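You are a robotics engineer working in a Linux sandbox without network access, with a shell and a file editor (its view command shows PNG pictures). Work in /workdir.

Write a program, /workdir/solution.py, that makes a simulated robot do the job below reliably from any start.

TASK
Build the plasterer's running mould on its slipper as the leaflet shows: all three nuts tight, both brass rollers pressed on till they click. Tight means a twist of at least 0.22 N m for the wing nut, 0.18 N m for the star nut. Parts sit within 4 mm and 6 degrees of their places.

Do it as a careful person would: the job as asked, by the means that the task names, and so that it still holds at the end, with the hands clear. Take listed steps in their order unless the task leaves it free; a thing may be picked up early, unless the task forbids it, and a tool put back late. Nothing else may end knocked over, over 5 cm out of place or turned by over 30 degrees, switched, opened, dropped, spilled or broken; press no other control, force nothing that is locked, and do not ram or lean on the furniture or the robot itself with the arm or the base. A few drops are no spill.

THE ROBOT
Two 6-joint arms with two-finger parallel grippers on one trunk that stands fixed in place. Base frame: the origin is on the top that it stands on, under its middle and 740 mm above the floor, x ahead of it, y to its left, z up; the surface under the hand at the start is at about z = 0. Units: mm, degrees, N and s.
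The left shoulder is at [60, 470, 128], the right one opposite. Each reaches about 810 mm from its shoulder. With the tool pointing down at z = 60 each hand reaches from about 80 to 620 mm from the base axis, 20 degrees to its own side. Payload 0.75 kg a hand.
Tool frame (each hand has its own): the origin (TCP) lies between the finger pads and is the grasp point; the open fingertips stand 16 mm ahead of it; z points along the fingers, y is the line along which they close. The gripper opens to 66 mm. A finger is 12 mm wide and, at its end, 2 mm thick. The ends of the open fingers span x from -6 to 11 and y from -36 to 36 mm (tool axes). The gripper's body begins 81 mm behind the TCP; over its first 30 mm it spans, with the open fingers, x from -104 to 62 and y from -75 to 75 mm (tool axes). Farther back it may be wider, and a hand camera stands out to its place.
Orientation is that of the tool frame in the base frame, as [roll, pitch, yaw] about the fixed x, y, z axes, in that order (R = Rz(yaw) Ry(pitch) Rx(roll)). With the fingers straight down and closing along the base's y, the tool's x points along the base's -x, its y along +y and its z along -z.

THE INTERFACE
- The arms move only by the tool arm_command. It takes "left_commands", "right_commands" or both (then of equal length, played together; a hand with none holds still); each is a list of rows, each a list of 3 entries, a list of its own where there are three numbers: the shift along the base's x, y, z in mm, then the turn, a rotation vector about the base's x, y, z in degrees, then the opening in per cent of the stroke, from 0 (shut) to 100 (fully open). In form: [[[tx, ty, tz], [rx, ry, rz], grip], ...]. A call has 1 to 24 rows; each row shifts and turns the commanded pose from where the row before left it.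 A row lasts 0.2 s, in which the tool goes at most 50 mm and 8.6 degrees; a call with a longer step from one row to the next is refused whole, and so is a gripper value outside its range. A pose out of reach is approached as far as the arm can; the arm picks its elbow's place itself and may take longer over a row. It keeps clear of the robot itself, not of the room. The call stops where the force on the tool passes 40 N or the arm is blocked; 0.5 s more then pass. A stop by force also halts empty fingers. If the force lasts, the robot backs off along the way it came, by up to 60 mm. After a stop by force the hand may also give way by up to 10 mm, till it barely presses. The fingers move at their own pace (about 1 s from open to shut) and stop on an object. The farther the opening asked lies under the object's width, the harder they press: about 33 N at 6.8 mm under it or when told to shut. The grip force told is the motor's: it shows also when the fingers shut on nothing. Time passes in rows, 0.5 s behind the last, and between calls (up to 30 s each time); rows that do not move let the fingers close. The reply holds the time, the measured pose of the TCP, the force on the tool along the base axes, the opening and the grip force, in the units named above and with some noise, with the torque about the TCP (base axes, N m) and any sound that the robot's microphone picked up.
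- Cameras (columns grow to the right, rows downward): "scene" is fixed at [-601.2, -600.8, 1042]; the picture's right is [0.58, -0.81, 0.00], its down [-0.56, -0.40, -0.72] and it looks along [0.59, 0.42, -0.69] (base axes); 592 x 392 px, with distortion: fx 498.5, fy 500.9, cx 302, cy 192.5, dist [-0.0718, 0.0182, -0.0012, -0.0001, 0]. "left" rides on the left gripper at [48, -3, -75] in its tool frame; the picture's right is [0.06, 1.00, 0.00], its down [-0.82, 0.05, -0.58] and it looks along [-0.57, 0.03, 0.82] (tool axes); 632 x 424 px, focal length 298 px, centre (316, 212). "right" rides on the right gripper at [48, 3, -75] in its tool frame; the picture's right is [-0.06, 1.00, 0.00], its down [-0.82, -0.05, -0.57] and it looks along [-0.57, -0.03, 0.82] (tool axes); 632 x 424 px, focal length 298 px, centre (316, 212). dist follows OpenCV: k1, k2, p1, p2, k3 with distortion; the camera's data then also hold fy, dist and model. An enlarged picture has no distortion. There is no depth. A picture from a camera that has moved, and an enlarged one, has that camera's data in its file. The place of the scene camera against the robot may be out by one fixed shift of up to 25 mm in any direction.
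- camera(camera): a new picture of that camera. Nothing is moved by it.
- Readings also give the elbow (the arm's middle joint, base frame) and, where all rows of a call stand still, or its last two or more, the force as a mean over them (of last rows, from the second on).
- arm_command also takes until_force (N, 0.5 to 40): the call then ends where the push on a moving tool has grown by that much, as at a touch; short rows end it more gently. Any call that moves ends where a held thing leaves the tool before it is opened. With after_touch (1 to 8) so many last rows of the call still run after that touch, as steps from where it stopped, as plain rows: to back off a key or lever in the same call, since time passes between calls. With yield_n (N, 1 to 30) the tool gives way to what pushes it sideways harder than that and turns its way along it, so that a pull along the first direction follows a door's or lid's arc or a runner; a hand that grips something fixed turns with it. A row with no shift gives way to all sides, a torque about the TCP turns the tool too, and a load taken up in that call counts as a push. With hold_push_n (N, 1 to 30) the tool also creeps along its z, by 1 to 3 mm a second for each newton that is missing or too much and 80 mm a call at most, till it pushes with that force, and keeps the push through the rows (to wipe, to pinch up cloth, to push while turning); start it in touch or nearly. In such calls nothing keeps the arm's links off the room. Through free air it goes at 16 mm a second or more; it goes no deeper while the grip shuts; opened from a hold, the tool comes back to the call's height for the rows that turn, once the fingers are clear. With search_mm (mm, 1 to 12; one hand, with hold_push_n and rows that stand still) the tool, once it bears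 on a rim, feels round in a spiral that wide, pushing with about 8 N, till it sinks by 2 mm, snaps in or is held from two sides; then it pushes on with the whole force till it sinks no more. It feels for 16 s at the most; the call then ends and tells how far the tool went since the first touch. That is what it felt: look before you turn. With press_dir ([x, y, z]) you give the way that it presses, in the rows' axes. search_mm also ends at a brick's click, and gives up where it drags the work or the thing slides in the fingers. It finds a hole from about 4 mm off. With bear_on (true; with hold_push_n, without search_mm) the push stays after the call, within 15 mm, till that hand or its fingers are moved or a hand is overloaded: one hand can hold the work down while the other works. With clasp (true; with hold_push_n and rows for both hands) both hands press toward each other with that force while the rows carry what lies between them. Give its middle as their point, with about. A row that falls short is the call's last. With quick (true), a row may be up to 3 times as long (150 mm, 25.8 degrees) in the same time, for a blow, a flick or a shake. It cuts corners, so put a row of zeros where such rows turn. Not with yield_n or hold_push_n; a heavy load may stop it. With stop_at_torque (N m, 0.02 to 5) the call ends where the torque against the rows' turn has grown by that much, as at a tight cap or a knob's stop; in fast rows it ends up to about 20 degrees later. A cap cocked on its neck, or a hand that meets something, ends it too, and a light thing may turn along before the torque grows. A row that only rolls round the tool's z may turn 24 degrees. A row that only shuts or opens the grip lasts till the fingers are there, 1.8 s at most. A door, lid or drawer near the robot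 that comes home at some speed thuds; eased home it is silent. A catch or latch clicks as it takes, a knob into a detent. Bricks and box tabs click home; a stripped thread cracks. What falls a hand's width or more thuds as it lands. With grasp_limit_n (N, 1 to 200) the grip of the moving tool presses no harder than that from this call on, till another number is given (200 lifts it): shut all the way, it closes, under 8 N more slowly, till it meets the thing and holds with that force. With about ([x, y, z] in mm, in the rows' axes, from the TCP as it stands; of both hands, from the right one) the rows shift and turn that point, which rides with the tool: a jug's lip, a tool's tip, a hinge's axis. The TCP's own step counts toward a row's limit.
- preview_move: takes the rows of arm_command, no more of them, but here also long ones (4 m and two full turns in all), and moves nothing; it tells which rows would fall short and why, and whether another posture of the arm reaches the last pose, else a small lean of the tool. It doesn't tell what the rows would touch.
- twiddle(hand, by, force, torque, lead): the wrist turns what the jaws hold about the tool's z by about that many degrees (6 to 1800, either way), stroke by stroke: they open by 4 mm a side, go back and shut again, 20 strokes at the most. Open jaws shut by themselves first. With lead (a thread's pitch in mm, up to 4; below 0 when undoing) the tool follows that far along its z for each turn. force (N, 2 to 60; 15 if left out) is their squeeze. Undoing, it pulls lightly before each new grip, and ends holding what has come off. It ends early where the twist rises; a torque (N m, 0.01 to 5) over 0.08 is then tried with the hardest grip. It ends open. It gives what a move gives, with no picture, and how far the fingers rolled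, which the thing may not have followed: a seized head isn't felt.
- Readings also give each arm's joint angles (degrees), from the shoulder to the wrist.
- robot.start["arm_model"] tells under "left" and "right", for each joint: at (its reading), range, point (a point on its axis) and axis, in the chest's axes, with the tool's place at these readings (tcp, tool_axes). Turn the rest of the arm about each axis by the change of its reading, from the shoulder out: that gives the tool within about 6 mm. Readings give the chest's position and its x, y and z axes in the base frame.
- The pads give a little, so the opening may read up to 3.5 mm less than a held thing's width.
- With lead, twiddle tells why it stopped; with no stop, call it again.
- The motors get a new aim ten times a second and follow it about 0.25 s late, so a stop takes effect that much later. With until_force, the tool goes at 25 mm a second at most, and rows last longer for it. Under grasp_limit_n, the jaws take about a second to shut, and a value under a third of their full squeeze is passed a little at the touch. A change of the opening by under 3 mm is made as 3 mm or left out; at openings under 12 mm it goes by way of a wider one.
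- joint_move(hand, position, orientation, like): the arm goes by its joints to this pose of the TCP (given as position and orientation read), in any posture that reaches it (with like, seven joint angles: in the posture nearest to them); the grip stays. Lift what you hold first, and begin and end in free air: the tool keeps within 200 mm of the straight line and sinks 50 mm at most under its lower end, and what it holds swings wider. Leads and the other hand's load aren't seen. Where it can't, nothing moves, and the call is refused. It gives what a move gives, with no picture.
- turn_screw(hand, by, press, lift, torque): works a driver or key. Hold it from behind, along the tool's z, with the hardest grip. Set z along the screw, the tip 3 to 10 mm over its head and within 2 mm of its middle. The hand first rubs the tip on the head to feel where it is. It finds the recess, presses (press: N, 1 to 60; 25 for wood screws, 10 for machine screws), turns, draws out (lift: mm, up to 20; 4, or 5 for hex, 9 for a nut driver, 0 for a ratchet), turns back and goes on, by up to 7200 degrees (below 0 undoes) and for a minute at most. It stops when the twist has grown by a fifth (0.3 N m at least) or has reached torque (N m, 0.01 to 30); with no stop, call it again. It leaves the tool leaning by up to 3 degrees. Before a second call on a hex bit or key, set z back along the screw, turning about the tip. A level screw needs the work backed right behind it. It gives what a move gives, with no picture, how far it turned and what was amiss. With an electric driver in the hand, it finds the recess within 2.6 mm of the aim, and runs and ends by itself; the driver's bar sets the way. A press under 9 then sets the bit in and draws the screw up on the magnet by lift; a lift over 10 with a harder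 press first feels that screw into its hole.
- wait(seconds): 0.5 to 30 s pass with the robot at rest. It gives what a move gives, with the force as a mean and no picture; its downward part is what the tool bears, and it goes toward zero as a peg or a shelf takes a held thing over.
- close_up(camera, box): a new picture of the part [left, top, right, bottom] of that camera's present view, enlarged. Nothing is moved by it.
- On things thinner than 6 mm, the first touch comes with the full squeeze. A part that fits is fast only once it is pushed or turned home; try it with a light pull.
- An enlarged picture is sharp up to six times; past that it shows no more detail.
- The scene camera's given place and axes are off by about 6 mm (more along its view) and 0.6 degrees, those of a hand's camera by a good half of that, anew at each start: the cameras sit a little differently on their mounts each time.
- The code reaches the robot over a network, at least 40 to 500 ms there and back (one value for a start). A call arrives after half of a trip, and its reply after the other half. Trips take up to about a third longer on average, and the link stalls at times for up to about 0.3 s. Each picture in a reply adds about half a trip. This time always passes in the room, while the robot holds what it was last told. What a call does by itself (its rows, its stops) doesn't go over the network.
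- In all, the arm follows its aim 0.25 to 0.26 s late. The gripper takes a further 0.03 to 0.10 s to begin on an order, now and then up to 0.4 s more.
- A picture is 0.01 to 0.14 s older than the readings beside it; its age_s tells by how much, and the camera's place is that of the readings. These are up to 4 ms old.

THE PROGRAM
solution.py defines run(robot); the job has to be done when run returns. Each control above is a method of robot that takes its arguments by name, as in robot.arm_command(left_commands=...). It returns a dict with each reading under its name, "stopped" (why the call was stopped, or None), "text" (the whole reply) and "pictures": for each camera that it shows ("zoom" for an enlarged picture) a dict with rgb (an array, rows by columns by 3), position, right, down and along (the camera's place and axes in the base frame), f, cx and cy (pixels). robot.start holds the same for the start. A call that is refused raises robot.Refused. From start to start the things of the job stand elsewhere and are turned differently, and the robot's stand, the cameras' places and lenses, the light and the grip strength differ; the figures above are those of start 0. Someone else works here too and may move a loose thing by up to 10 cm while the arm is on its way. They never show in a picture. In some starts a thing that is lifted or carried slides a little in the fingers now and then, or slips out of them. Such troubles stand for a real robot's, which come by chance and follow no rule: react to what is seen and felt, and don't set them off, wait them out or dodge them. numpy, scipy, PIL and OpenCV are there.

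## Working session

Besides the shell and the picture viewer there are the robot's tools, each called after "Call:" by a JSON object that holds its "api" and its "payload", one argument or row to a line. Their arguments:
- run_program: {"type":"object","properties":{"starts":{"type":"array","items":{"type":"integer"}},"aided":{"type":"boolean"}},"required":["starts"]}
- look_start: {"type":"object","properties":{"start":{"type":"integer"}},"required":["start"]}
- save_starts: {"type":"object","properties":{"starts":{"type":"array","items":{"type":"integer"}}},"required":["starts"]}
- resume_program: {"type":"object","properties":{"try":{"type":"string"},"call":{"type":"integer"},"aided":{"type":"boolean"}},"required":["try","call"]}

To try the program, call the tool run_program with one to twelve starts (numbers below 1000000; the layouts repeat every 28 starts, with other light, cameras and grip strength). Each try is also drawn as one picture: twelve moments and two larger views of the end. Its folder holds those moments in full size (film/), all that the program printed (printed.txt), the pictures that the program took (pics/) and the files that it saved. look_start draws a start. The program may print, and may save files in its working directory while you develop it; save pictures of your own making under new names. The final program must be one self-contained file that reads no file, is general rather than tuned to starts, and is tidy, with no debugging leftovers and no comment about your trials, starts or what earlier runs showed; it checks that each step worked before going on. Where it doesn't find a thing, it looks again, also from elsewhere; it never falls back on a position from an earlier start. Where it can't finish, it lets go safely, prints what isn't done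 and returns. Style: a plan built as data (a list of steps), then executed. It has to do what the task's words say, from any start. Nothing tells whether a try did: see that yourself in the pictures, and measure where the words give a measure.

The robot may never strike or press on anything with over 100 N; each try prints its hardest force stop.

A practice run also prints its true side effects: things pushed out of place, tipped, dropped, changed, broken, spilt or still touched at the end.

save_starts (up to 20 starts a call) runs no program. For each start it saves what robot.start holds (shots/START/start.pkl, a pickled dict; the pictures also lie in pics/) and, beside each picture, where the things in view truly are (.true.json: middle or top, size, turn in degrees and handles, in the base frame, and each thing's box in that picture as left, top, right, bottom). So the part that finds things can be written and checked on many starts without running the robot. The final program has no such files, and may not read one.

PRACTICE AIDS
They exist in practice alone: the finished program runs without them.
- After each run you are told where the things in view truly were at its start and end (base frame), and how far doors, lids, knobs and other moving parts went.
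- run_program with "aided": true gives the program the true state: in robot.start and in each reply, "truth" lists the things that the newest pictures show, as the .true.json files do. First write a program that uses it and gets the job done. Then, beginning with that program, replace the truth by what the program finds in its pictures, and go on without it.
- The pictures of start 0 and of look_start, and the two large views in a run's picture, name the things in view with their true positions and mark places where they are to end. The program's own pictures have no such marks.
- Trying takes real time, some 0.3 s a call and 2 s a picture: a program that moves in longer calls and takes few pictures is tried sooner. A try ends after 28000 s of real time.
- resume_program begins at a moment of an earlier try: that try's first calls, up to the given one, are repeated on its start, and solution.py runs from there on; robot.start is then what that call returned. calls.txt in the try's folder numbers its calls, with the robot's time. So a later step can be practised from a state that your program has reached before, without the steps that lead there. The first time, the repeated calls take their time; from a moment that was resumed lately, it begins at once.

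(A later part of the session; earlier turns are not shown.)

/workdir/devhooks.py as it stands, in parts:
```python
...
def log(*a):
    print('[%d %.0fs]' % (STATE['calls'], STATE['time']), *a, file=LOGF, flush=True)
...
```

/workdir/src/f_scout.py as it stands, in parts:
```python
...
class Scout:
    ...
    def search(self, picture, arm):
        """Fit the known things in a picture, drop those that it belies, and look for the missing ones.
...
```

View /workdir/v/a.png

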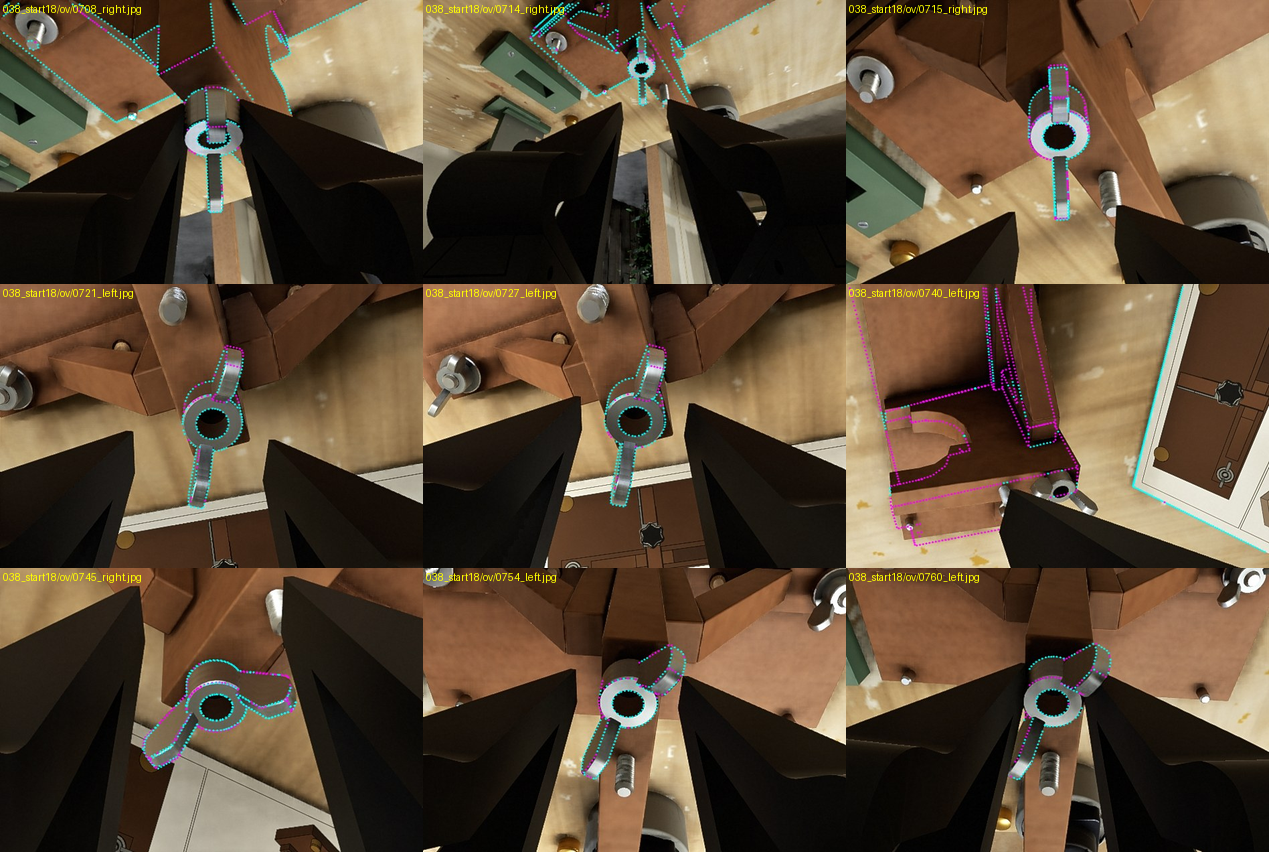

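```bash
cd /workdir && cat src/e_arm.py
```

```text
# ---------------------------------------------------------------- an arm

class Trouble(Exception):
    """A step didn't go as planned; the things named with it have to be found anew."""

    def __init__(self, text, *lost):
        super().__init__(text)
        self.lost = lost


OPEN = 66.1
PADS, FINGERTIPS = np.array([3.15, 0.0, 10.5]), np.array([3.15, 0.0, 15.5])
JOINT_ERROR = (1.0, 1.0, 1.0, 2.5, 2.5, 2.5)
BASE_ERROR = (4.0, 3.0, 1.5)
DRIFT = np.array([0.8, 0.8, 0.8, 0.2, 0.2, 0.2])
STIFFNESS = np.array([43.0, 265.0, 227.0, 10.4, 37.0, 10.4])
MOUNT_ERROR = (3.5, 3.5, 3.5, 0.35, 0.35, 0.35)
HAND_SKIN, LINK_SKIN = skin(HAND, 12), skin(LINK, 24)
FINGER_SKIN = np.vstack([skin(finger_shape(8)[0::4], 4.5), skin(finger_shape(8), 10)])


def finger_skin(opening):
    return FINGER_SKIN + np.outer(np.sign(FINGER_SKIN[:, 1]), Y) * (opening - 8) / 2


def give(q):
    """How far each joint's aim lies off its reading by gravity, and how much more either way by friction."""
    forearm = np.sin(np.radians(q[1] + q[2]))
    sag = -np.array([0, 0.97 * np.sin(np.radians(q[1] + 31)) + 0.33 * forearm, 0.39 * forearm, 0, 0, 0])
    return sag, np.array([0.16, 0.11 + 0.64 * abs(sag[1]), 0.48, 0.13, 0.19, 0.14])


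def reading(reply, side):
    axes = Rotation.from_euler("xyz", reply[side + "_orientation"], degrees=True).as_matrix()
    return pose(reply[side + "_position"], axes)


class Arm:
    """An arm: where it truly is for its readings, and how to get it somewhere in spite of its friction."""

    def __init__(self, cell, side):
        self.cell, self.side, self.belief = cell, side, cell.belief
        self.sign = 1 if side == "left" else -1
        self.shoulder = np.array([60.0, 470.0 * self.sign, 128.0])
        self.errors = np.zeros(15)
        self.slots = self.belief.enrol(self, np.r_[JOINT_ERROR, BASE_ERROR, DRIFT])
        start = cell.robot.start
        self.read = reading(start, side)
        self.q = inverse(self.shoulder, self.read)
        self.aim = inverse(self.shoulder, pose(self.read[:3, 3] + 5 * Z, downward(0)))
        self.doubt = np.full(6, 0.05)
        self.opening = self.grip = OPEN
        self.load, self.clamp, self.short = None, 0.0, False
        self.fingers = Body(self.belief, "fingers", finger_shape(OPEN))
        self.fingers.put(self, self.pose, np.zeros(6))
        self.view = Picture(start["pictures"][side])
        self.mount = inv(self.read) @ self.view.told
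        self.camera = Body(self.belief, "camera", [])
        self.camera.put(self, self.pose @ self.mount, MOUNT_ERROR)

    def chain(self, q):
        T, points, axes = forward(self.shoulder + self.errors[6:9], q + self.errors[:6])
        return T @ nudge(self.errors[9:]), points, axes

    @property
    def pose(self):
        return self.chain(self.q)[0]

    def joints(self, T):
        """The readings at which the tool truly has this pose."""
        return inverse(self.shoulder + self.errors[6:9], T @ inv(nudge(self.errors[9:]))) - self.errors[:6]

    def rows(self):
        T, points, axes = self.chain(self.q)
        rows = np.zeros((6, len(self.belief.cov)))
        rows[:, self.slots] = np.c_[np.radians(np.c_[np.cross(points, axes), axes].T), np.eye(6)[:, :3], twists(T)]
        return rows

    def correct(self, step):
        self.errors += step

    def links(self, q):
        """The poses of the tool, the forearm and the upper arm."""
        T, points, axes = self.chain(q)
        poses = [T]
        for a, b in ((points[2], points[3]), (points[1], points[2])):
            poses.append(pose(a, np.c_[unit(b - a), axes[1], np.cross(unit(b - a), axes[1])]))
        return poses

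    def spare(self, q, opening):
        """How far the hand stays outside the zone that the robot keeps clear round its own shoulder."""
        T = forward(self.shoulder, q)[0]
        if norm(T[:2, 3] - self.shoulder[:2]) > 330:
            return 100.0
        x, y, z = T[:3, :3] @ np.vstack([finger_skin(opening), HAND_SKIN]).T + (T[:3, 3] - np.r_[self.shoulder[:2], 47])[:, None]
        return float(np.sqrt((x ** 2 + y ** 2 + (1.33 * z.clip(0)) ** 2).min()) - 109)

    def pivot(self):
        """An upright frame between the pads, with its y the way they close."""
        return flat(*at(self.pose, PADS), heading_of(self.pose))

    def shapes(self):
        tool, forearm, upper = self.links(self.q)
        return [(self.fingers.solids, tool), (HAND, tool), (LINK, forearm), (LINK, upper)]

    def note(self, read, opening=None):
        """Take a new reading. What was learnt of the error near the last pose fades with the way gone."""
        step = step_of(inv(self.read) @ read)
        keep = np.exp(-norm(step[:3]) / 500 - norm(step[3:]) / 150)
        drift = slice(self.slots.stop - 6, self.slots.stop)
        self.errors[9:] *= keep
        self.belief.cov[drift] *= keep
        self.belief.cov[:, drift] *= keep
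        self.belief.cov[drift, drift] += np.diag(DRIFT ** 2 * (1 - keep ** 2))
        self.read, self.q = read, inverse(self.shoulder, read)
        if opening is not None and opening != self.opening:
            self.opening, self.fingers.solids = opening, finger_shape(opening)

    def snap(self, box=None):
        robot = self.cell.robot
        reply = robot.camera(camera=self.side) if box is None else robot.close_up(camera=self.side, box=box)
        picture = Picture(reply["pictures"][self.side if box is None else "zoom"])
        self.note(picture.told @ inv(self.mount))
        return picture

    def send(self, rows, **options):
        """Play (shift, turn) rows at the present grip; gives the last reply."""
        share = float(np.clip(100 * self.grip / OPEN, 0, 100))
        rows = [[[float(v) for v in shift], [float(v) for v in spin], share] for shift, spin in rows]
        for done in range(0, len(rows), 24):
            reply = self.cell.call("arm_command", **{self.side + "_commands": rows[done:done + 24]}, **options)
            if reply["stopped"]:
                break
        self.short = "out of reach" in reply["text"]
        for arm in self.cell.arms if reply["stopped"] else [self] * self.short:
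            arm.aim, arm.doubt = arm.q + give(arm.q)[0] * (not reply["stopped"]), np.full(6, 0.5)
        if self.load is not None and (self.opening < 0.6 * self.clamp - 1 or "left the tool" in str(reply["stopped"])):
            thing, self.load = self.load, None
            raise Trouble("the %s slipped out of the fingers" % thing.name, thing)
        if "force on the tool" in str(reply["stopped"]):
            raise Trouble("the %s hand met something" % self.side, *self.cell.at_hand(self))
        return reply

    def pause(self, rows=1, **options):
        return self.send([(np.zeros(3), np.zeros(3))] * rows, **options)

    def set_grip(self, width, **options):
        self.grip = width
        return self.pause(**options)

    def strain(self, force, point):
        """The degrees by which each joint's aim has to lead for a force at a point of the tool's frame."""
        T, points, axes = self.chain(self.q)
        return np.degrees(np.cross(axes, at(T, point) - points) @ force / 1000 / STIFFNESS)

    def follow(self, path, pace=30.0, free=True, push=np.zeros(6), **options):
        """Go through joint readings, leading each joint by its sag, its friction and a push.
        A free move shows where the robot's aim really lies."""
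        last, aims, way = self.q, [self.aim], np.zeros(6)
        for q in path:
            going = np.abs(q - last) > 0.05
            way = np.where(going, np.sign(q - last), way)
            last = np.where(going, q, last)
            sag, play = give(q)
            aims.append(q + sag + way * (play - 0.04) + push)
        poses = [forward(self.shoulder, aims[0])[0]]
        for a, b in zip(aims, aims[1:]):
            count = int(np.abs(b - a).max() > 0.005)
            new = []
            while count:
                new = [forward(self.shoulder, a + (b - a) * k / count)[0] for k in range(1, count + 1)]
                steps = np.array([step_of(inv(A) @ B) for A, B in zip(poses[-1:] + new, new)])
                excess = max(np.linalg.norm(steps[:, :3], axis=1).max() / pace, np.linalg.norm(steps[:, 3:], axis=1).max() / 8.3)
                if excess <= 1:
                    break
                count = int(count * excess) + 1
            poses += new
        self.aim = aims[-1]
        before = poses[max(len(poses) - 2, 0)]
        easing = (0.55, 0.87) if norm(before[:3, 3] - poses[-1][:3, 3]) > 14 else ()
        poses = (poses[:-1] or poses) + [blend(before, poses[-1], share) for share in easing] + poses[-1:]
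        reply = self.send([(B[:3, 3] - A[:3, 3], turn_of(B[:3, :3] @ A[:3, :3].T)) for A, B in zip(poses, poses[1:])], **options)
        self.doubt += 0.001 + 0.0003 * np.abs(aims[-1] - aims[0]).max()
        if free and not reply["stopped"] and not self.short:
            miss = self.q - path[-1]
            gain = self.doubt / (self.doubt + 0.035) * ((way != 0) | (np.abs(miss) > 0.15))
            self.aim = self.aim + gain * np.clip(miss, -2, 2)
            self.doubt = self.doubt * (1 - gain) + 0.1 * miss ** 2 * (np.abs(miss) > 0.5)
        return reply

    def bear(self, force, point=FINGERTIPS):
        """Push with a force from where the hand stands; with none, it stands easy."""
        lead = self.strain(np.array(force, float), point)
        lead += np.clip(4 * lead, -1, 1) * give(self.q)[1]
        return self.follow([self.q], free=False, push=lead)

    def roll(self, by, rate=23.0, **options):
        """Turn the hand round its own axis by the last joint alone."""
        count, axis = int(abs(by) / rate) + 1, forward(self.shoulder, self.aim)[0][:3, 2]
        self.aim = self.aim + np.eye(6)[5] * by
        return self.send([(np.zeros(3), axis * by / count)] * count, **options)

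    def straight(self, T, spacing=8.0):
        """Joint readings along the straight way to a pose."""
        start = self.pose
        step = step_of(inv(start) @ T)
        count = int(max(norm(step[:3]) / spacing, norm(step[3:]) / 6)) + 1
        return [np.clip(self.joints(blend(start, T, k / count)), JOINT_LOW, JOINT_HIGH) for k in range(1, count + 1)]

    def line(self, T, pace=12.0, **options):
        return self.follow(self.straight(T, 0.8 * pace), pace + 8, **options)

    def settle(self, T, within=0.8, point=(0, 0, 8), tries=8):
        """Ease a point of the tool's frame to where the pose has it; tells whether it got there."""
        for left in range(tries, -1, -1):
            miss = at(T, point) - at(self.pose, point)
            if norm(miss * (1, 1, 0.6)) < within and norm(turn_of(T[:3, :3] @ self.pose[:3, :3].T)) < 0.5 + within:
                return True
            if left:
                self.line(T)
        return False
```

```bash
cd /workdir && cat > t65.py <<'EOF'
import re,glob,sys,numpy as np,collections
R=collections.defaultdict(list)
for f in sorted(glob.glob('runs/03[58]_start*/log.txt')):
    kind=None;step=None;off=None
    for l in open(f):
        m=re.search(r'STEP \d+ (\w+) (.*) (left|right) real',l)
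        if m: step=m.groups();shifted=False
        m=re.search(r'\] move (.*?) cost',l)
        if m: kind=(m[1],'top' if shifted and m[1] in('wing nut','washer','roller') else 'first')
        m=re.search(r'\] shift \w+ (.*?) \[',l)
        if m: kind=(m[1],'first');shifted='146' in l
        m=re.search(r'off \[(.*?)\]',l)
        if m: off=np.array(m[1].split(),float)
        m=re.search(r'in hand (.*?) (True|False|None) ([\d.]+) \[(.*?)\]',l)
        if m: R[kind].append((off[2],float(m[3]),np.array(m[4].split(),float)[2],f[5:16]))
for k,v in sorted(R.items()):
    a=np.array([x[:3] for x in v]);print(k,len(v),'offz',np.percentile(a[:,0],[0,10,50,90,100]).round(1),'open',np.percentile(a[:,1],[0,10,50,90,100]).round(1),'dz',np.percentile(a[:,2],[0,10,50,90,100]).round(1))
print(sorted(round(x[1],1) for k,v in R.items() if k[0]=='wing nut' for x in v))
print([(round(x[0],1),x[1],round(x[2],1)) for x in R['wing nut','top']])
EOF
python3 t65.py
```

```text
('brace', 'first') 73 offz [-1.3 -0.6  0.1  0.7  2.6] open [14.8 14.8 15.  15.2 15.2] dz [-20.   -0.6   0.5   1.3   2.3]
('roller', 'first') 41 offz [-1.5 -0.6  0.   0.5  1.2] open [21.7 22.4 22.8 23.1 23.4] dz [-1.  -0.4  0.2  1.   1.4]
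('roller', 'top') 19 offz [-2.6 -1.6 -0.3  1.3  2. ] open [21.4 21.7 22.7 23.  23.1] dz [-1.6 -1.3  0.6  2.7  3. ]
('star nut', 'first') 21 offz [-1.1 -0.6  0.   0.5  1.1] open [28.1 28.2 28.3 31.8 33.2] dz [-0.9 -0.6  0.2  0.6  1.3]
('stock', 'first') 24 offz [-0.7 -0.5  0.1  0.4  1. ] open [17.4 17.6 17.8 17.9 17.9] dz [-19.6  -0.2   0.2   0.9   1.6]
('template', 'first') 22 offz [-1.3 -0.6 -0.1  0.4  1. ] open [1.7 1.7 1.8 1.9 2.1] dz [-0.6 -0.4  0.3  0.9  1.2]
('washer', 'first') 50 offz [-0.8 -0.2  0.3  1.5  1.7] open [20.1 20.2 21.3 21.8 21.9] dz [-2.  -1.5 -0.4  0.5  1.2]
('washer', 'top') 23 offz [-2.1 -1.6 -0.2  1.   1.6] open [20.1 20.3 20.5 21.7 21.9] dz [-1.5 -1.3  0.1  2.   5.7]
('wing nut', 'first') 57 offz [-1.6 -0.7  0.   0.5  1.6] open [ 2.9 14.7 14.8 40.6 40.7] dz [-1.7 -1.   0.1  0.7  1.3]
('wing nut', 'top') 22 offz [-2.  -1.2  0.1  1.3  2.5] open [13.9 14.4 14.8 15.  40.6] dz [-2.3 -1.3  0.2  1.3  2.3]
[2.9, 13.9, 13.9, 14.0, 14.1, 14.3, 14.4, 14.4, 14.5, 14.6, 14.6, 14.6, 14.7, 14.7, 14.7, 14.7, 14.7, 14.7, 14.7, 14.7, 14.7, 14.7, 14.8, 14.8, 14.8, 14.8, 14.8, 14.8, 14.8, 14.8, 14.8, 14.8, 14.8, 14.8, 14.8, 14.8, 14.8, 14.8, 14.8, 14.8, 14.8, 14.8, 14.8, 14.8, 14.8, 14.8, 14.8, 14.8, 14.8, 14.8, 14.9, 14.9, 14.9, 14.9, 15.0, 15.0, 15.0, 15.0, 15.0, 15.0, 15.0, 15.0, 15.0, 15.0, 15.0, 15.0, 15.0, 15.2, 17.3, 40.6, 40.6, 40.6, 40.6, 40.6, 40.6, 40.6, 40.7, 40.7, 40.7]
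[(np.float64(-0.8), 14.7, np.float64(1.0)), (np.float64(1.1), 14.8, np.float64(0.1)), (np.float64(2.5), 14.6, np.float64(-2.3)), (np.float64(0.1), 15.0, np.float64(0.3)), (np.float64(0.4), 15.0, np.float64(-0.2)), (np.float64(2.0), 15.0, np.float64(-2.1)), (np.float64(-1.2), 14.8, np.float64(1.3)), (np.float64(-0.4), 14.7, np.float64(0.3)), (np.float64(-0.9), 14.4, np.float64(0.7)), (np.float64(0.8), 14.7, np.float64(-0.7)), (np.float64(0.1), 14.8, np.float64(0.3)), (np.float64(0.2), 13.9, np.float64(-0.3)), (np.float64(-0.6), 40.6, np.float64(0.7)), (np.float64(1.3), 14.8, np.float64(-1.3)), (np.float64(-2.0), 17.3, np.float64(2.3)), (np.float64(-0.8), 14.4, np.float64(1.2)), (np.float64(0.4), 14.7, np.float64(-0.6)), (np.float64(0.0), 14.8, np.float64(0.2)), (np.float64(-0.6), 14.8, np.float64(0.6)), (np.float64(1.1), 14.8, np.float64(-0.8)), (np.float64(0.2), 14.6, np.float64(0.0)), (np.float64(-1.4), 14.3, np.float64(1.5))]
```

```bash
cd /workdir && for s in 14 15 16 17 19 20 21 22 23 24 25; do echo "== $s: $(grep -h 'TROUBLE\|LOST\|\] drag\|heard: thud' runs/038_start$s/log.txt | sed 's/array//g; s/\(\.[0-9]\)[0-9]*/\1/g; s/  */ /g; s/\[ /[/g' | cut -c1-90 | tr '\n' ';')"; grep -h "\] move \|\] shift " runs/038_start$s/log.txt | sed -E 's/.*(move|shift) (left |right )?([a-z]+).*cost ([0-9]+\.[0-9]).*/\1:\3 \4/; s/move://; s/shift:/>/' | tr '\n' ' '; echo; grep -h "tight " runs/038_start$s/log.txt | grep -v STEP | sed -E 's/.*tight ([a-z]+) nut ([0-9.]+).*/\1 \2/' | tr '\n' ' '; echo "snaps $(grep -c 'heard: .*snap' runs/038_start$s/log.txt)"; done; grep -h "centre\|\] slipper\|stroke 0 \|stroke 1[0-9] \|STEP" runs/038_start16/log.txt | sed 's/  */ /g' | cut -c1-140
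```

```text
== 14: 
>brace 2.7 stock 2.4 brace 2.4 brace 2.5 washer 3.7 >washer 8.1 washer 2.8 wing 2.9 >wing 3.8 wing 2.6 template 2.7 star 2.8 roller 4.0 >roller 6.8 roller 2.7 
wing 0.5 wing 0.5 star 0.41 snaps 2
== 15: 
>brace 3.0 stock 2.4 brace 2.4 brace 2.5 washer 5.2 >washer 5.7 washer 2.8 wing 2.9 >wing 2.9 wing 2.6 template 2.6 star 3.6 roller 2.7 >roller 3.7 roller 2.6 
wing 0.58 wing 0.5 star 0.51 snaps 2
== 16: 
>brace 2.8 stock 2.4 brace 2.4 brace 2.6 washer 3.9 >washer 4.1 washer 2.8 wing 3.4 >wing 3.4 wing 2.9 template 2.8 star 2.7 roller 3.2 >roller 6.3 roller 2.6 
wing 0.51 wing 0.51 star 0.47 snaps 2
== 17: [952 1151s] TROUBLE the roller isn't where it was;[952 1151s] LOST roller [45.4 199.8 0.0 0. 0. -148.3];
>brace 2.8 stock 2.5 brace 2.5 brace 2.5 washer 3.9 >washer 5.6 washer 2.8 wing 3.0 >wing 3.6 wing 2.6 template 2.7 star 2.5 roller 3.3 roller 4.9 >roller 5.1 roller 2.7 
wing 0.54 wing 0.54 star 0.44 snaps 2
== 19: 
>brace 2.7 stock 2.5 brace 2.4 brace 2.6 washer 4.8 >washer 5.3 washer 2.8 wing 3.2 >wing 4.4 wing 2.6 template 2.8 star 3.2 roller 3.6 >roller 4.9 roller 2.7 
wing 0.52 wing 0.52 star 0.43 snaps 2
== 20: [870 587s] TROUBLE the wing nut isn't where it was;[870 587s] LOST wing nut [290. -259.9 0. 0.0 -0. 149.6];
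>brace 2.9 stock 2.4 brace 2.4 brace 2.5 washer 4.5 >wing 3.9 >washer 13.2 washer 2.8 wing 2.5 wing 2.8 >wing 2.8 wing 2.6 template 2.6 star 2.8 roller 3.0 >roller 3.5 roller 2.6 
wing 0.5 wing 0.61 star 0.4 snaps 2
== 21: 
>brace 3.1 stock 2.4 brace 2.4 brace 2.5 washer 5.5 >washer 6.9 washer 2.8 wing 3.2 >wing 3.3 wing 2.6 template 2.7 star 3.0 roller 3.8 >roller 4.0 roller 2.7 
wing 0.51 wing 0.51 star 0.46 snaps 2
== 22: [38 186s] LOST leaflet [534.9 -250.0 0. -0. -0. -3.0];[44 200s] LOST washer [20.3 -343.9 18. -0. -0. -0.1];
>brace 2.9 stock 2.4 brace 2.4 brace 2.5 washer 3.7 >wing 3.1 >wing 3.1 >washer 13.0 washer 2.8 wing 2.5 >wing 2.3 wing 2.6 template 2.8 star 5.2 roller 3.0 >roller 5.4 roller 2.7 
wing 0.57 wing 0.51 star 0.45 snaps 2
== 23: [170 299s] TROUBLE the brace slipped out of the fingers;[170 299s] LOST brace [196.8 71.6 52.2 -0.2 -0.1 179.4];[1018 1162s] TROUBLE the star nut isn't where it was;[1018 1162s] LOST star nut [43.6 311.6 -0. -0. -0. -60.8];
>brace 2.9 stock 2.4 brace 2.5 brace 2.6 brace 2.6 washer 3.8 >washer 8.4 washer 2.8 wing 3.5 >wing 4.5 wing 2.6 template 2.7 star 3.4 star 11.1 roller 2.6 >roller 4.4 roller 2.7 
wing 0.61 wing 0.5 star 0.4 snaps 2
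== 24: 
>brace 3.4 stock 2.4 brace 2.4 brace 2.5 washer 3.9 >washer 4.8 washer 2.8 wing 3.5 >wing 3.4 wing 2.6 template 2.7 star 3.1 roller 3.0 >roller 5.1 roller 2.8 
wing 0.53 wing 0.5 star 0.48 snaps 2
== 25: 
>brace 2.9 stock 2.4 brace 2.5 brace 2.5 washer 3.7 >wing 3.4 >washer 17.7 washer 2.8 wing 2.5 >wing 2.7 wing 2.6 template 2.7 star 3.1 roller 3.0 >roller 3.6 roller 2.7 
wing 0.58 wing 0.57 star 0.4 snaps 2
[0 0s] STEP 0 survey things left real 2
[34 122s] STEP 1 centre slipper left real 436
[34 122s] centre [212. -20. 0. 0. 0. 6.] 16.474134712630413
[57 152s] slipper [209.78 -22.09 -0. -0. -0. 5.78]
[57 152s] STEP 2 hand_over brace left real 480
[86 191s] STEP 3 fit stock left real 531
[116 230s] STEP 4 fit brace right real 589
[152 274s] STEP 5 fit brace left real 646
[189 319s] STEP 6 fit washer right real 714
[256 370s] STEP 7 fit washer left real 802
[358 471s] STEP 8 fit wing nut right real 985
[425 520s] STEP 9 tighten wing nut right real 1071
[442 542s] stroke 0 grip 15.0 q6 138 nut [ 42.78 -106.65 46.4 ] S [207.84 -22.8 4.97]
[520 673s] stroke 10 grip 15.0 q6 -13 nut [ 42.22 -106.66 39.71] S [206.13 -21.28 3.73]
[529 690s] stroke 11 grip 15.0 q6 -14 nut [ 42.21 -106.67 39.02] S [206.16 -21.3 3.65]
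[536 702s] stroke 12 grip 15.0 q6 -13 nut [ 42.2 -106.66 38.39] S [205.68 -21.19 3.55]
[550 723s] stroke 13 grip 15.0 q6 -20 nut [ 42.19 -106.65 37.82] S [205.65 -20.97 3.56]
[579 751s] STEP 10 fit wing nut left real 1627
[638 841s] STEP 11 tighten wing nut left real 1760
[660 869s] stroke 0 grip 15.0 q6 -71 nut [ 41.95 107.06 46.49] S [204.88 -20.76 3.67]
[739 1000s] stroke 10 grip 15.0 q6 -160 nut [ 41.95 106.99 40.21] S [189.76 -19.86 8.7 ]
[747 1013s] stroke 11 grip 15.0 q6 -160 nut [ 41.92 106.98 39.55] S [188.24 -19.81 9.79]
[755 1027s] stroke 12 grip 15.0 q6 -161 nut [ 41.89 106.98 39.08] S [186.23 -19.85 11.01]
[782 1056s] STEP 12 fit template left real 2275
[828 1110s] STEP 13 fit star nut left real 2366
[858 1147s] STEP 14 tighten star nut left real 2425
[877 1170s] stroke 0 grip 28.3 q6 -143 nut [ 11.85 0.09 154.98] S [185.25 -20.83 11.49]
[967 1310s] STEP 15 fit roller left real 2809
[1001 1351s] STEP 16 press roller left real 2874
[1021 1376s] STEP 17 fit roller right real 2912
[1082 1452s] STEP 18 press roller right real 3031
[1094 1463s] STEP 19 clear hands right real 3048
```

```bash
cd /workdir && for d in runs/0{2,3}[0-9]_start*; do [ -f $d/log.txt ] || continue; n=$(grep -c "TROUBLE.*slipped" $d/log.txt); [ $n -gt 0 ] && echo "$d: $(grep -A1 'TROUBLE.*slipped' $d/log.txt | grep LOST | sed 's/\(\.[0-9]*\)//g; s/  */ /g; s/\[ /[/g' | sed -E 's/.*LOST ([a-z ]+) \[([-0-9]+) ([-0-9]+) ([-0-9]+).*/\1(\2,\3,\4)/' | tr '\n' ' ') $(grep -c DROPPED $d/log.txt)"; done
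```

```text
runs/035_start66: wing nut(164,-145,116)  0
runs/035_start90: template(202,208,213)  0
runs/036_start112:  6
runs/036_start113:  9
runs/036_start114:  10
runs/036_start115:  9
runs/036_start116:  10
runs/036_start117:  9
runs/036_start119:  6
runs/036_start120:  10
runs/036_start68:  3
runs/036_start90:  6
runs/037_start140: stock(205,15,86) brace(335,-181,179) washer(177,-157,64) wing nut(163,-160,59) template(194,-19,79) star nut(182,5,189) roller(139,133,61)  7
runs/037_start141: stock(204,17,73) brace(227,-83,68) washer(259,-109,84) wing nut(205,-152,67) template(207,16,176) star nut(174,83,163)  6
runs/037_start142: stock(225,55,103) brace(229,-81,68) washer(239,-275,67)  3
runs/037_start143: stock(211,17,86) brace(234,-80,66) washer(239,-121,86) wing nut(224,-118,77) template(206,-16,169)  5
runs/037_start144: stock(205,18,105) brace(281,-178,73) brace(241,-105,69) washer(254,-113,92) wing nut(208,-137,68) template(205,11,179) star nut(282,160,132) roller(182,111,49)  8
runs/037_start145: stock(225,35,104) brace(238,-192,66) brace(233,-89,68) washer(275,-106,67) wing nut(264,-112,71) template(202,-20,111) template(179,313,45) star nut(206,14,188) roller(177,109,49)  8
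runs/037_start147: stock(222,35,104) brace(239,-104,71) wing nut(203,-232,30) wing nut(240,-119,85) wing nut(250,-95,90) template(202,-18,169)  6
runs/037_start148: stock(219,15,66) stock(289,198,199) brace(239,-86,67) washer(264,-110,72) wing nut(218,-147,56) wing nut(240,-110,65) template(211,14,180) star nut(131,7,171)  8
runs/037_start151: stock(203,16,64) brace(253,-133,69) washer(114,-156,75) wing nut(243,-110,70) template(194,-12,169) star nut(161,38,163) roller(143,147,47)  7
runs/037_start68: washer(7,-344,26)  0
runs/038_start18: brace(161,-296,29) washer(93,-222,68) wing nut(125,-187,88) wing nut(334,277,27)  0
runs/038_start23: brace(196,71,52)  0
```

```bash
cd /workdir && cat src/a_geom.py src/c_sight.py
```

```text
from collections import namedtuple
from itertools import groupby, product
from operator import itemgetter

import cv2
import numpy as np
from scipy.linalg import block_diag
from scipy.spatial.transform import Rotation

X, Y, Z = np.eye(3)
first = itemgetter(0)


# ---------------------------------------------------------------- geometry

def turn(vector):
    """Rotation matrix of a rotation vector in degrees."""
    return cv2.Rodrigues(np.radians(np.array(vector, float)))[0]


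def turn_of(matrix):
    """Rotation vector in degrees of a rotation matrix."""
    return Rotation.from_matrix(matrix).as_rotvec(degrees=True)


def pose(place=(0, 0, 0), axes=None):
    T = np.eye(4)
    T[:3, 3] = place
    if axes is not None:
        T[:3, :3] = axes
    return T


def flat(x, y, z=0.0, heading=0.0):
    """An upright pose."""
    return pose((x, y, z), turn(Z * heading))


def inv(T):
    return pose(-T[:3, :3].T @ T[:3, 3], T[:3, :3].T)


def at(T, points):
    return np.asarray(points, float) @ T[:3, :3].T + T[:3, 3]


def moved(T, shift):
    return pose(T[:3, 3] + shift, T[:3, :3])


def nudge(step):
    """The pose of six numbers: a shift in mm and a turn in degrees."""
    return pose(step[:3], turn(step[3:]))


def step_of(T):
    return np.r_[T[:3, 3], turn_of(T[:3, :3])]


def blend(A, B, share):
    return pose(A[:3, 3] + share * (B[:3, 3] - A[:3, 3]),
                turn(share * turn_of(B[:3, :3] @ A[:3, :3].T)) @ A[:3, :3])


def norm(v):
    return float(np.linalg.norm(v))


def unit(v):
    return v / np.maximum(np.linalg.norm(v, axis=-1, keepdims=True), 1e-9)


def wrap(angle, period=360.0):
    return (angle + period / 2) % period - period / 2


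def bearing(v):
    return float(np.degrees(np.arctan2(v[1], v[0])))


def heading_of(T):
    return bearing(T[:3, 1]) - 90


def tilt_of(T):
    return float(np.degrees(np.arccos(np.clip(T[2, 2], -1, 1))))


def downward(heading, lean=0.0, roll=0.0):
    """Tool axes with the fingers down and the camera looking along the heading.
    A positive lean swings the fingertips back, towards the camera's side."""
    return turn(Z * heading) @ turn(X * roll) @ turn(Y * (lean + 180))


def twists(T):
    """Base-frame twists (about the origin, in radians) of the six small steps of a frame."""
    R = T[:3, :3]
    G = np.zeros((6, 6))
    G[:3, :3] = R
    G[3:, 3:] = np.radians(R)
    G[:3, 3:] = np.cross(T[:3, 3], G[3:, 3:].T).T
    return G


# ---------------------------------------------------------------- the arms' kinematics

UPPER_ARM = np.array([60.0, 0.0, 300.0])
FOREARM, HAND_LENGTH = 300.0, 199.7
JOINT_LOW = np.array([-76.4, -98.0, 20.0, -170.0, 8.0, -171.0])
JOINT_HIGH = np.array([76.4, 66.0, 174.0, 170.0, 123.0, 171.0])


def forward(shoulder, q):
    """The tool's pose, and each joint's point and axis."""
    R1 = turn(Z * q[0])
    elbow = shoulder + R1 @ turn(Y * q[1]) @ UPPER_ARM
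    R3 = R1 @ turn(Y * (q[1] + q[2] - 90))
    wrist = elbow + R3[:, 0] * FOREARM
    R5 = R3 @ turn(X * q[3]) @ turn(Y * q[4])
    T = pose(wrist + R5[:, 0] * HAND_LENGTH, R5 @ turn(X * q[5]) @ turn(Y * 90))
    points = np.array([shoulder, shoulder, elbow, wrist, wrist, wrist])
    axes = np.array([Z, R1[:, 1], R1[:, 1], R3[:, 0], R5[:, 1], R5[:, 0]])
    return T, points, axes


def inverse(shoulder, T):
    """The joint angles of a tool pose; out of reach, the arm is stretched towards it."""
    w = T[:3, 3] - T[:3, 2] * HAND_LENGTH - shoulder
    swing, far, upper = bearing(w), norm(w), norm(UPPER_ARM)
    inner = np.degrees(np.arccos(np.clip((upper ** 2 + far ** 2 - FOREARM ** 2) / (2 * upper * far), -1, 1)))
    bend = np.degrees(np.arccos(np.clip((far ** 2 - upper ** 2 - FOREARM ** 2) / (2 * upper * FOREARM), -1, 1)))
    crank = bearing(UPPER_ARM[[2, 0]])
    lift, elbow = bearing((w[2], norm(w[:2]))) - inner - crank, bend + crank
    M = (turn(Z * swing) @ turn(Y * (lift + elbow - 90))).T @ T[:3, :3] @ turn(Y * -90)
    pitch = np.degrees(np.arccos(np.clip(M[0, 0], -1, 1)))
    return np.array([swing, lift, elbow, bearing((-M[2, 0], M[1, 0])), pitch, bearing((M[0, 2], M[0, 1]))])


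def joint_room(q):
    """Degrees left to the nearest joint limit."""
    return float(min((q - JOINT_LOW).min(), (JOINT_HIGH - q).min()))


# ---------------------------------------------------------------- seeing

class Picture:
    """A picture with its lens. The camera's axes are right, down and along."""

    def __init__(self, data):
        self.rgb = np.ascontiguousarray(data["rgb"])
        self.f = float(data["f"])
        self.centre = np.array([data["cx"], data["cy"]], float) - 0.5
        self.size = np.array(self.rgb.shape[1::-1])
        axes = Rotation.from_matrix(np.array([data["right"], data["down"], data["along"]]).T).as_matrix()
        self.told = pose(data["position"], axes)
        self.smooth = cv2.GaussianBlur(self.rgb.astype(np.float32), (0, 0), 0.6)

    def project(self, camera, points):
        p = at(inv(camera), points)
        return self.centre + self.f * p[..., :2] / np.maximum(p[..., 2:], 1.0), p[..., 2]

    def rays(self, camera, pixels):
        """Base-frame rays, each one unit deep."""
        d = (np.asarray(pixels, float) - self.centre) / self.f
        return np.concatenate([d, np.ones_like(d[..., :1])], -1) @ camera[:3, :3].T

    def on_level(self, camera, pixels, z):
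        rays = self.rays(camera, pixels)
        return camera[:3, 3] + rays * ((z - camera[2, 3]) / np.minimum(rays[..., 2:], -1e-3))

    def holds(self, pixels, margin=0):
        return ((pixels >= margin) & (pixels <= self.size - 1 - margin)).all(-1)


def sample(image, pixels):
    pixels = pixels.astype(np.float32)
    return cv2.remap(image, pixels[..., 0], pixels[..., 1], cv2.INTER_LINEAR, borderMode=cv2.BORDER_REPLICATE)


def cast(bodies, eye, rays):
    """What each ray meets first among (solids, pose) bodies: depth, body, stuff and face normal."""
    depth = np.full(len(rays), np.inf)
    which = np.full(len(rays), -1)
    stuff = np.full(len(rays), BENCH)
    normal = np.tile(Z, (len(rays), 1))
    for k, (solids, T) in enumerate(bodies):
        local, start = rays @ T[:3, :3], at(inv(T), eye)
        directions = unit(local)
        for solid in solids if len(rays) else ():
            away = solid.middle - start
            slack = away @ away - solid.radius ** 2
            near = np.flatnonzero(directions @ away > np.sqrt(slack)) if slack > 0 else np.arange(len(rays))
            if len(near):
                t, face = solid.hit(start, local[near])
                nearer = t < depth[near] - 1e-4
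                near = near[nearer]
                depth[near], which[near], stuff[near] = t[nearer], k, solid.stuff
                normal[near] = solid.normals[face[nearer]] @ T[:3, :3].T
    return depth, which, stuff, normal


class Outline:
    """Points on the edges that a body should show among others, with the stuffs on their near and far sides."""

    def __init__(self, picture, camera, body, others, spacing=4.0):
        eye, found, (solids, T) = camera[:3, 3], [np.zeros((0, 6))], body
        start = at(inv(T), eye)
        for solid in solids:
            front = (solid.normals @ start > solid.offsets)[solid.faces]
            shown = (front[:, 0] != front[:, 1]) | (front[:, 0] & solid.creased)
            edges = np.flatnonzero(front[:, 0] & (solid.faces[:, 0] < 2) if solid.sharp == LIDS else shown)
            if solid.sharp == BLUNT or not len(edges):
                continue
            ends = at(T, solid.corners)[solid.ends[edges]]
            pixels, depth = picture.project(camera, ends)
            length = np.minimum(np.linalg.norm(pixels[:, 1] - pixels[:, 0], axis=1), 1500) * (depth.max(1) > 15)
            counts = np.diff(np.r_[0, np.floor(np.cumsum(length) / spacing + 0.5)]).astype(int)
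            e = np.repeat(np.arange(len(edges)), counts)
            share = (np.arange(len(e)) - np.repeat(np.cumsum(counts) - counts, counts) + 0.5) / counts[e]
            along = ends[e, 1] - ends[e, 0]
            found.append(np.c_[ends[e, 0] + share[:, None] * along, unit(along)])
        found = np.vstack(found)
        found = found[at(inv(camera), found[:, :3])[:, 2] > 15]
        found = found[picture.holds(picture.project(camera, found[:, :3])[0], 4)]
        points, n = found[:, :3], len(found)
        pixels, depth = picture.project(camera, points)
        tangent = unit(picture.project(camera, points + 0.1 * found[:, 3:6])[0] - pixels)
        across = tangent[:, ::-1] * (1, -1)
        probes = pixels + np.array([0, -0.7, 0.7, -2.5, 2.5, -5, 5])[:, None, None] * across
        far, _, stuff, normal = (a.reshape(7, n, *a.shape[1:]) for a in
                                 cast([body] + others, eye, picture.rays(camera, probes.reshape(-1, 2))))
        plain = (stuff[1] == stuff[3]) & (stuff[2] == stuff[4])
        same = (stuff[1] == stuff[2]) & (((normal[1] * normal[2]).sum(1) > 0.6) | np.isin(stuff[1], (BLACK, BRASS, ROBOT)))
        keep = (far[0] > depth - 0.6) & plain & ~same & ((stuff != ROBOT).all(0) | (solids[0].stuff == ROBOT))
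        swap = (far[2] < far[1])[keep, None]
        self.points, self.pixels, self.depth = points[keep], pixels[keep], depth[keep]
        self.across = np.where(swap, -across[keep], across[keep])
        self.stuff = np.where(swap, stuff[2:0:-1, keep].T, stuff[1:3, keep].T)


# Typical log(red / green), log(blue / green) and log brightness of each stuff.
TINTS = np.array([[0.17, -0.38, 5.1], [0.52, -0.43, 4.5], [0.3, -0.4, 4.9], [0.03, -0.05, 4.8], [0.03, -0.05, 4.5],
                  [-0.2, -0.22, 4.5], [0.35, -1.1, 4.7], [0.05, -0.03, 3.4], [0.2, -0.2, 3.2], [0.05, -0.1, 2.8],
                  [0.04, -0.1, 5.3], [0.03, -0.05, 4.8]])
SURE_SHADE = np.isin(np.arange(len(TINTS)), (BLACK, HOLE, ROBOT))


def tints(rgb):
    logs = np.log(rgb + 8.0)
    return np.stack([logs[..., 0] - logs[..., 1], logs[..., 2] - logs[..., 1], np.log(rgb.mean(-1) + 12.0)], -1)


def edge_merit(near, far, stuff):
    """How well the tints on both sides of an edge (points by trials by 3) suit the stuffs there; 0 to 1.
    A thing's own tint with its shadow beyond suits as well, and steel may mirror any colour."""
    change, expected = far - near, TINTS[stuff[:, 1]] - TINTS[stuff[:, 0]]
    shaded = SURE_SHADE[stuff].any(1)
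    colour = expected[:, :2] * ~shaded[:, None]
    size = np.linalg.norm(colour, axis=1)
    hue = (change[..., :2] * unit(colour)[:, None]).sum(-1) / np.clip(0.36 * size, 0.07, 0.2)[:, None]
    shade = np.where(shaded[:, None], change[..., 2] * np.sign(expected[:, 2:]) / 0.6, np.abs(change[..., 2]) / 0.3)
    share = np.where(size > 0.12, 0.65, 0.0)[:, None]
    likeness = np.exp(-((near[..., :2] - TINTS[stuff[:, :1], :2]) ** 2).sum(-1) / 0.06) * ~shaded[:, None]
    shadow = likeness * np.tanh(-change[..., 2] / 0.4)
    mirror = 0.6 * (stuff[:, :1] == STEEL) * np.tanh(np.abs(change[..., 2]) / 0.5)
    return np.maximum(np.maximum(share * np.tanh(hue) + (1 - share) * np.tanh(shade), shadow), mirror)


def edge_profiles(picture, outline, reach):
    """Merit and steepness at half-pixel steps across each outline point."""
    steps = np.arange(-2 * reach - 5, 2 * reach + 6) / 2
    spots = outline.pixels[:, None] + steps[None, :, None] * outline.across[:, None]
    along = (outline.across[:, ::-1] * (1, -1))[:, None]
    rgb = sum(sample(picture.smooth, spots + k * along) for k in (-1.2, 0, 1.2)) / 3
    tint, colour = tints(rgb), rgb - rgb.mean(2, keepdims=True)
    near, far = np.dstack([tint[:, :-10, :2], tint[:, 2:-8, 2]]), np.dstack([tint[:, 10:, :2], tint[:, 8:-2, 2]])
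    slopes = np.dstack([rgb[:, 6:-4] - rgb[:, 4:-6], colour[:, 8:-2] - colour[:, 2:-8]])
    return steps[5:-5], edge_merit(near, far, outline.stuff) * picture.holds(spots[:, 5:-5], 1), np.linalg.norm(slopes, axis=2)


def find_edges(picture, outline, reach):
    """How far across each outline point its edge lies, in pixels, and how clear that edge is."""
    steps, merit, steep = edge_profiles(picture, outline, reach)
    peak = (steep[:, 1:-1] >= steep[:, :-2]) & (steep[:, 1:-1] > steep[:, 2:])
    rating = merit[:, 1:-1] * peak * np.tanh(steep[:, 1:-1] / 12) * (steep[:, 1:-1] / steep.max(1, keepdims=True).clip(1)) ** 0.3
    best = (rating * (1 - 0.4 * (steps[1:-1] / reach) ** 2)).argmax(1)
    rows = np.arange(len(best))
    a, b, c = (steep[rows, best + k] for k in range(3))
    return steps[best + 1] + 0.25 * (a - c) / np.minimum(a - 2 * b + c, -1e-6).clip(None, -np.abs(a - c) / 2), rating[rows, best]


def pixel_rows(picture, camera, points):
    """How each point's column and row change with each base-frame twist of its body."""
    p = at(inv(camera), points)
    g = (np.eye(3)[:2] - (p[:, :2] / p[:, 2:])[:, :, None] * Z) * (picture.f / p[:, 2, None, None]) @ camera[:3, :3].T
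    return np.concatenate([g, np.cross(points[:, None], g)], 2)


def edge_rows(picture, camera, points, across):
    return np.einsum("ni,nij->nj", across, pixel_rows(picture, camera, points))


def seek(picture, outline, spread, rng, tries=1500):
    """The best match of an outline whose pixels move by spread @ z, for z of unit variance: an annealed search."""
    chosen = rng.permutation(len(outline.pixels))[:220]
    pixels, across, stuff = outline.pixels[chosen, None], outline.across[chosen, None], outline.stuff[chosen]
    _, sizes, ways = np.linalg.svd(spread[chosen].reshape(2 * len(chosen), -1), full_matrices=False)
    sizes = sizes / np.sqrt(len(chosen))
    ways, sizes = ways[sizes > 0.3][:9], sizes[sizes > 0.3][:9]
    if not len(sizes):
        return np.zeros(spread.shape[2])
    basis = spread[chosen] @ ways.T
    z = rng.normal(size=(2 * tries, len(sizes))) * 1.15
    z[0] = 0
    gaps = np.geomspace(max(sizes[0] / 3.5, 2.0), 1.3, 6)
    for gap in gaps:
        tint = tints(cv2.GaussianBlur(picture.smooth, (0, 0), 0.45 * gap))
        spots = pixels + (basis @ z.T).transpose(0, 2, 1)
        merit = edge_merit(sample(tint, spots - gap * across), sample(tint, spots + gap * across), stuff)
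        score = np.where(picture.holds(spots), merit, 0.3).mean(0) - 0.004 * (z ** 2).sum(1)
        best = z[np.argsort(-score)[:tries // 25]]
        jitter = np.minimum(0.8 * gap / sizes, 0.7) * rng.uniform(0.15, 1, (tries, 1))
        z = np.vstack([best, best[rng.integers(len(best), size=tries)] + rng.normal(size=(tries, len(sizes))) * jitter])
    return best[0] @ ways


Match = namedtuple("Match", "step weight pull quality count")


def match(picture, camera, body, others, spread, rng):
    """Fit a body to a picture's edges, by a step from its pose that has the covariance spread beforehand.
    Gives that step, the information (weight and pull) that the edges hold about it, and the share of them that was seen."""
    solids, T = body
    step, root, prior = np.zeros(6), np.linalg.cholesky(spread), np.linalg.inv(spread)

    def outline(spacing):
        return Outline(picture, camera, (solids, T @ nudge(step)), others, spacing)

    edges = outline(6.0)
    if len(edges.points) < 8:
        return None
    scale = picture.f / np.median(edges.depth)
    spacing = np.clip(len(edges.points) / 40, 2.5, 12)
    for share in (1.0, 0.3):
        swing = pixel_rows(picture, camera, edges.points) @ twists(T @ nudge(step)) @ root * share
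        if len(swing) >= 8 and np.sqrt((swing ** 2).sum((1, 2)).mean()) > 2.0:
            step = step + share * root @ seek(picture, edges, swing, rng)
            edges = outline(spacing)
    blur = np.hypot(0.45, 0.12 * scale)
    for reach in (7, 5, 4, 3.5):
        edges = outline(spacing)
        if len(edges.points) < 12:
            return None
        offsets, clear = find_edges(picture, edges, int(np.ceil(reach * blur)))
        rows = edge_rows(picture, camera, edges.points, edges.across) @ twists(T @ nudge(step))
        change = np.zeros(6)
        for width in (0.7 * reach, 0.5 * reach, 0.4 * reach):
            misses = (offsets - rows @ change) / blur
            weights = clear / (1 + (misses / width) ** 2) ** 2 / blur ** 2 * min(1, 40 / len(rows))
            weight = rows.T @ (rows * weights[:, None])
            change = np.linalg.solve(weight + prior, rows.T @ (weights * offsets) - prior @ step)
        step = step + change
    telling = np.where((edges.stuff[:, 0] == edges.stuff[:, 1]) | (edges.stuff == GLINT).any(1), 0.3, 1.0)
    quality = float(np.average((clear > 0.25) & (np.abs(misses) < 2), weights=telling))
    return Match(step, weight, (weight + prior) @ step, quality, telling.sum())
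```

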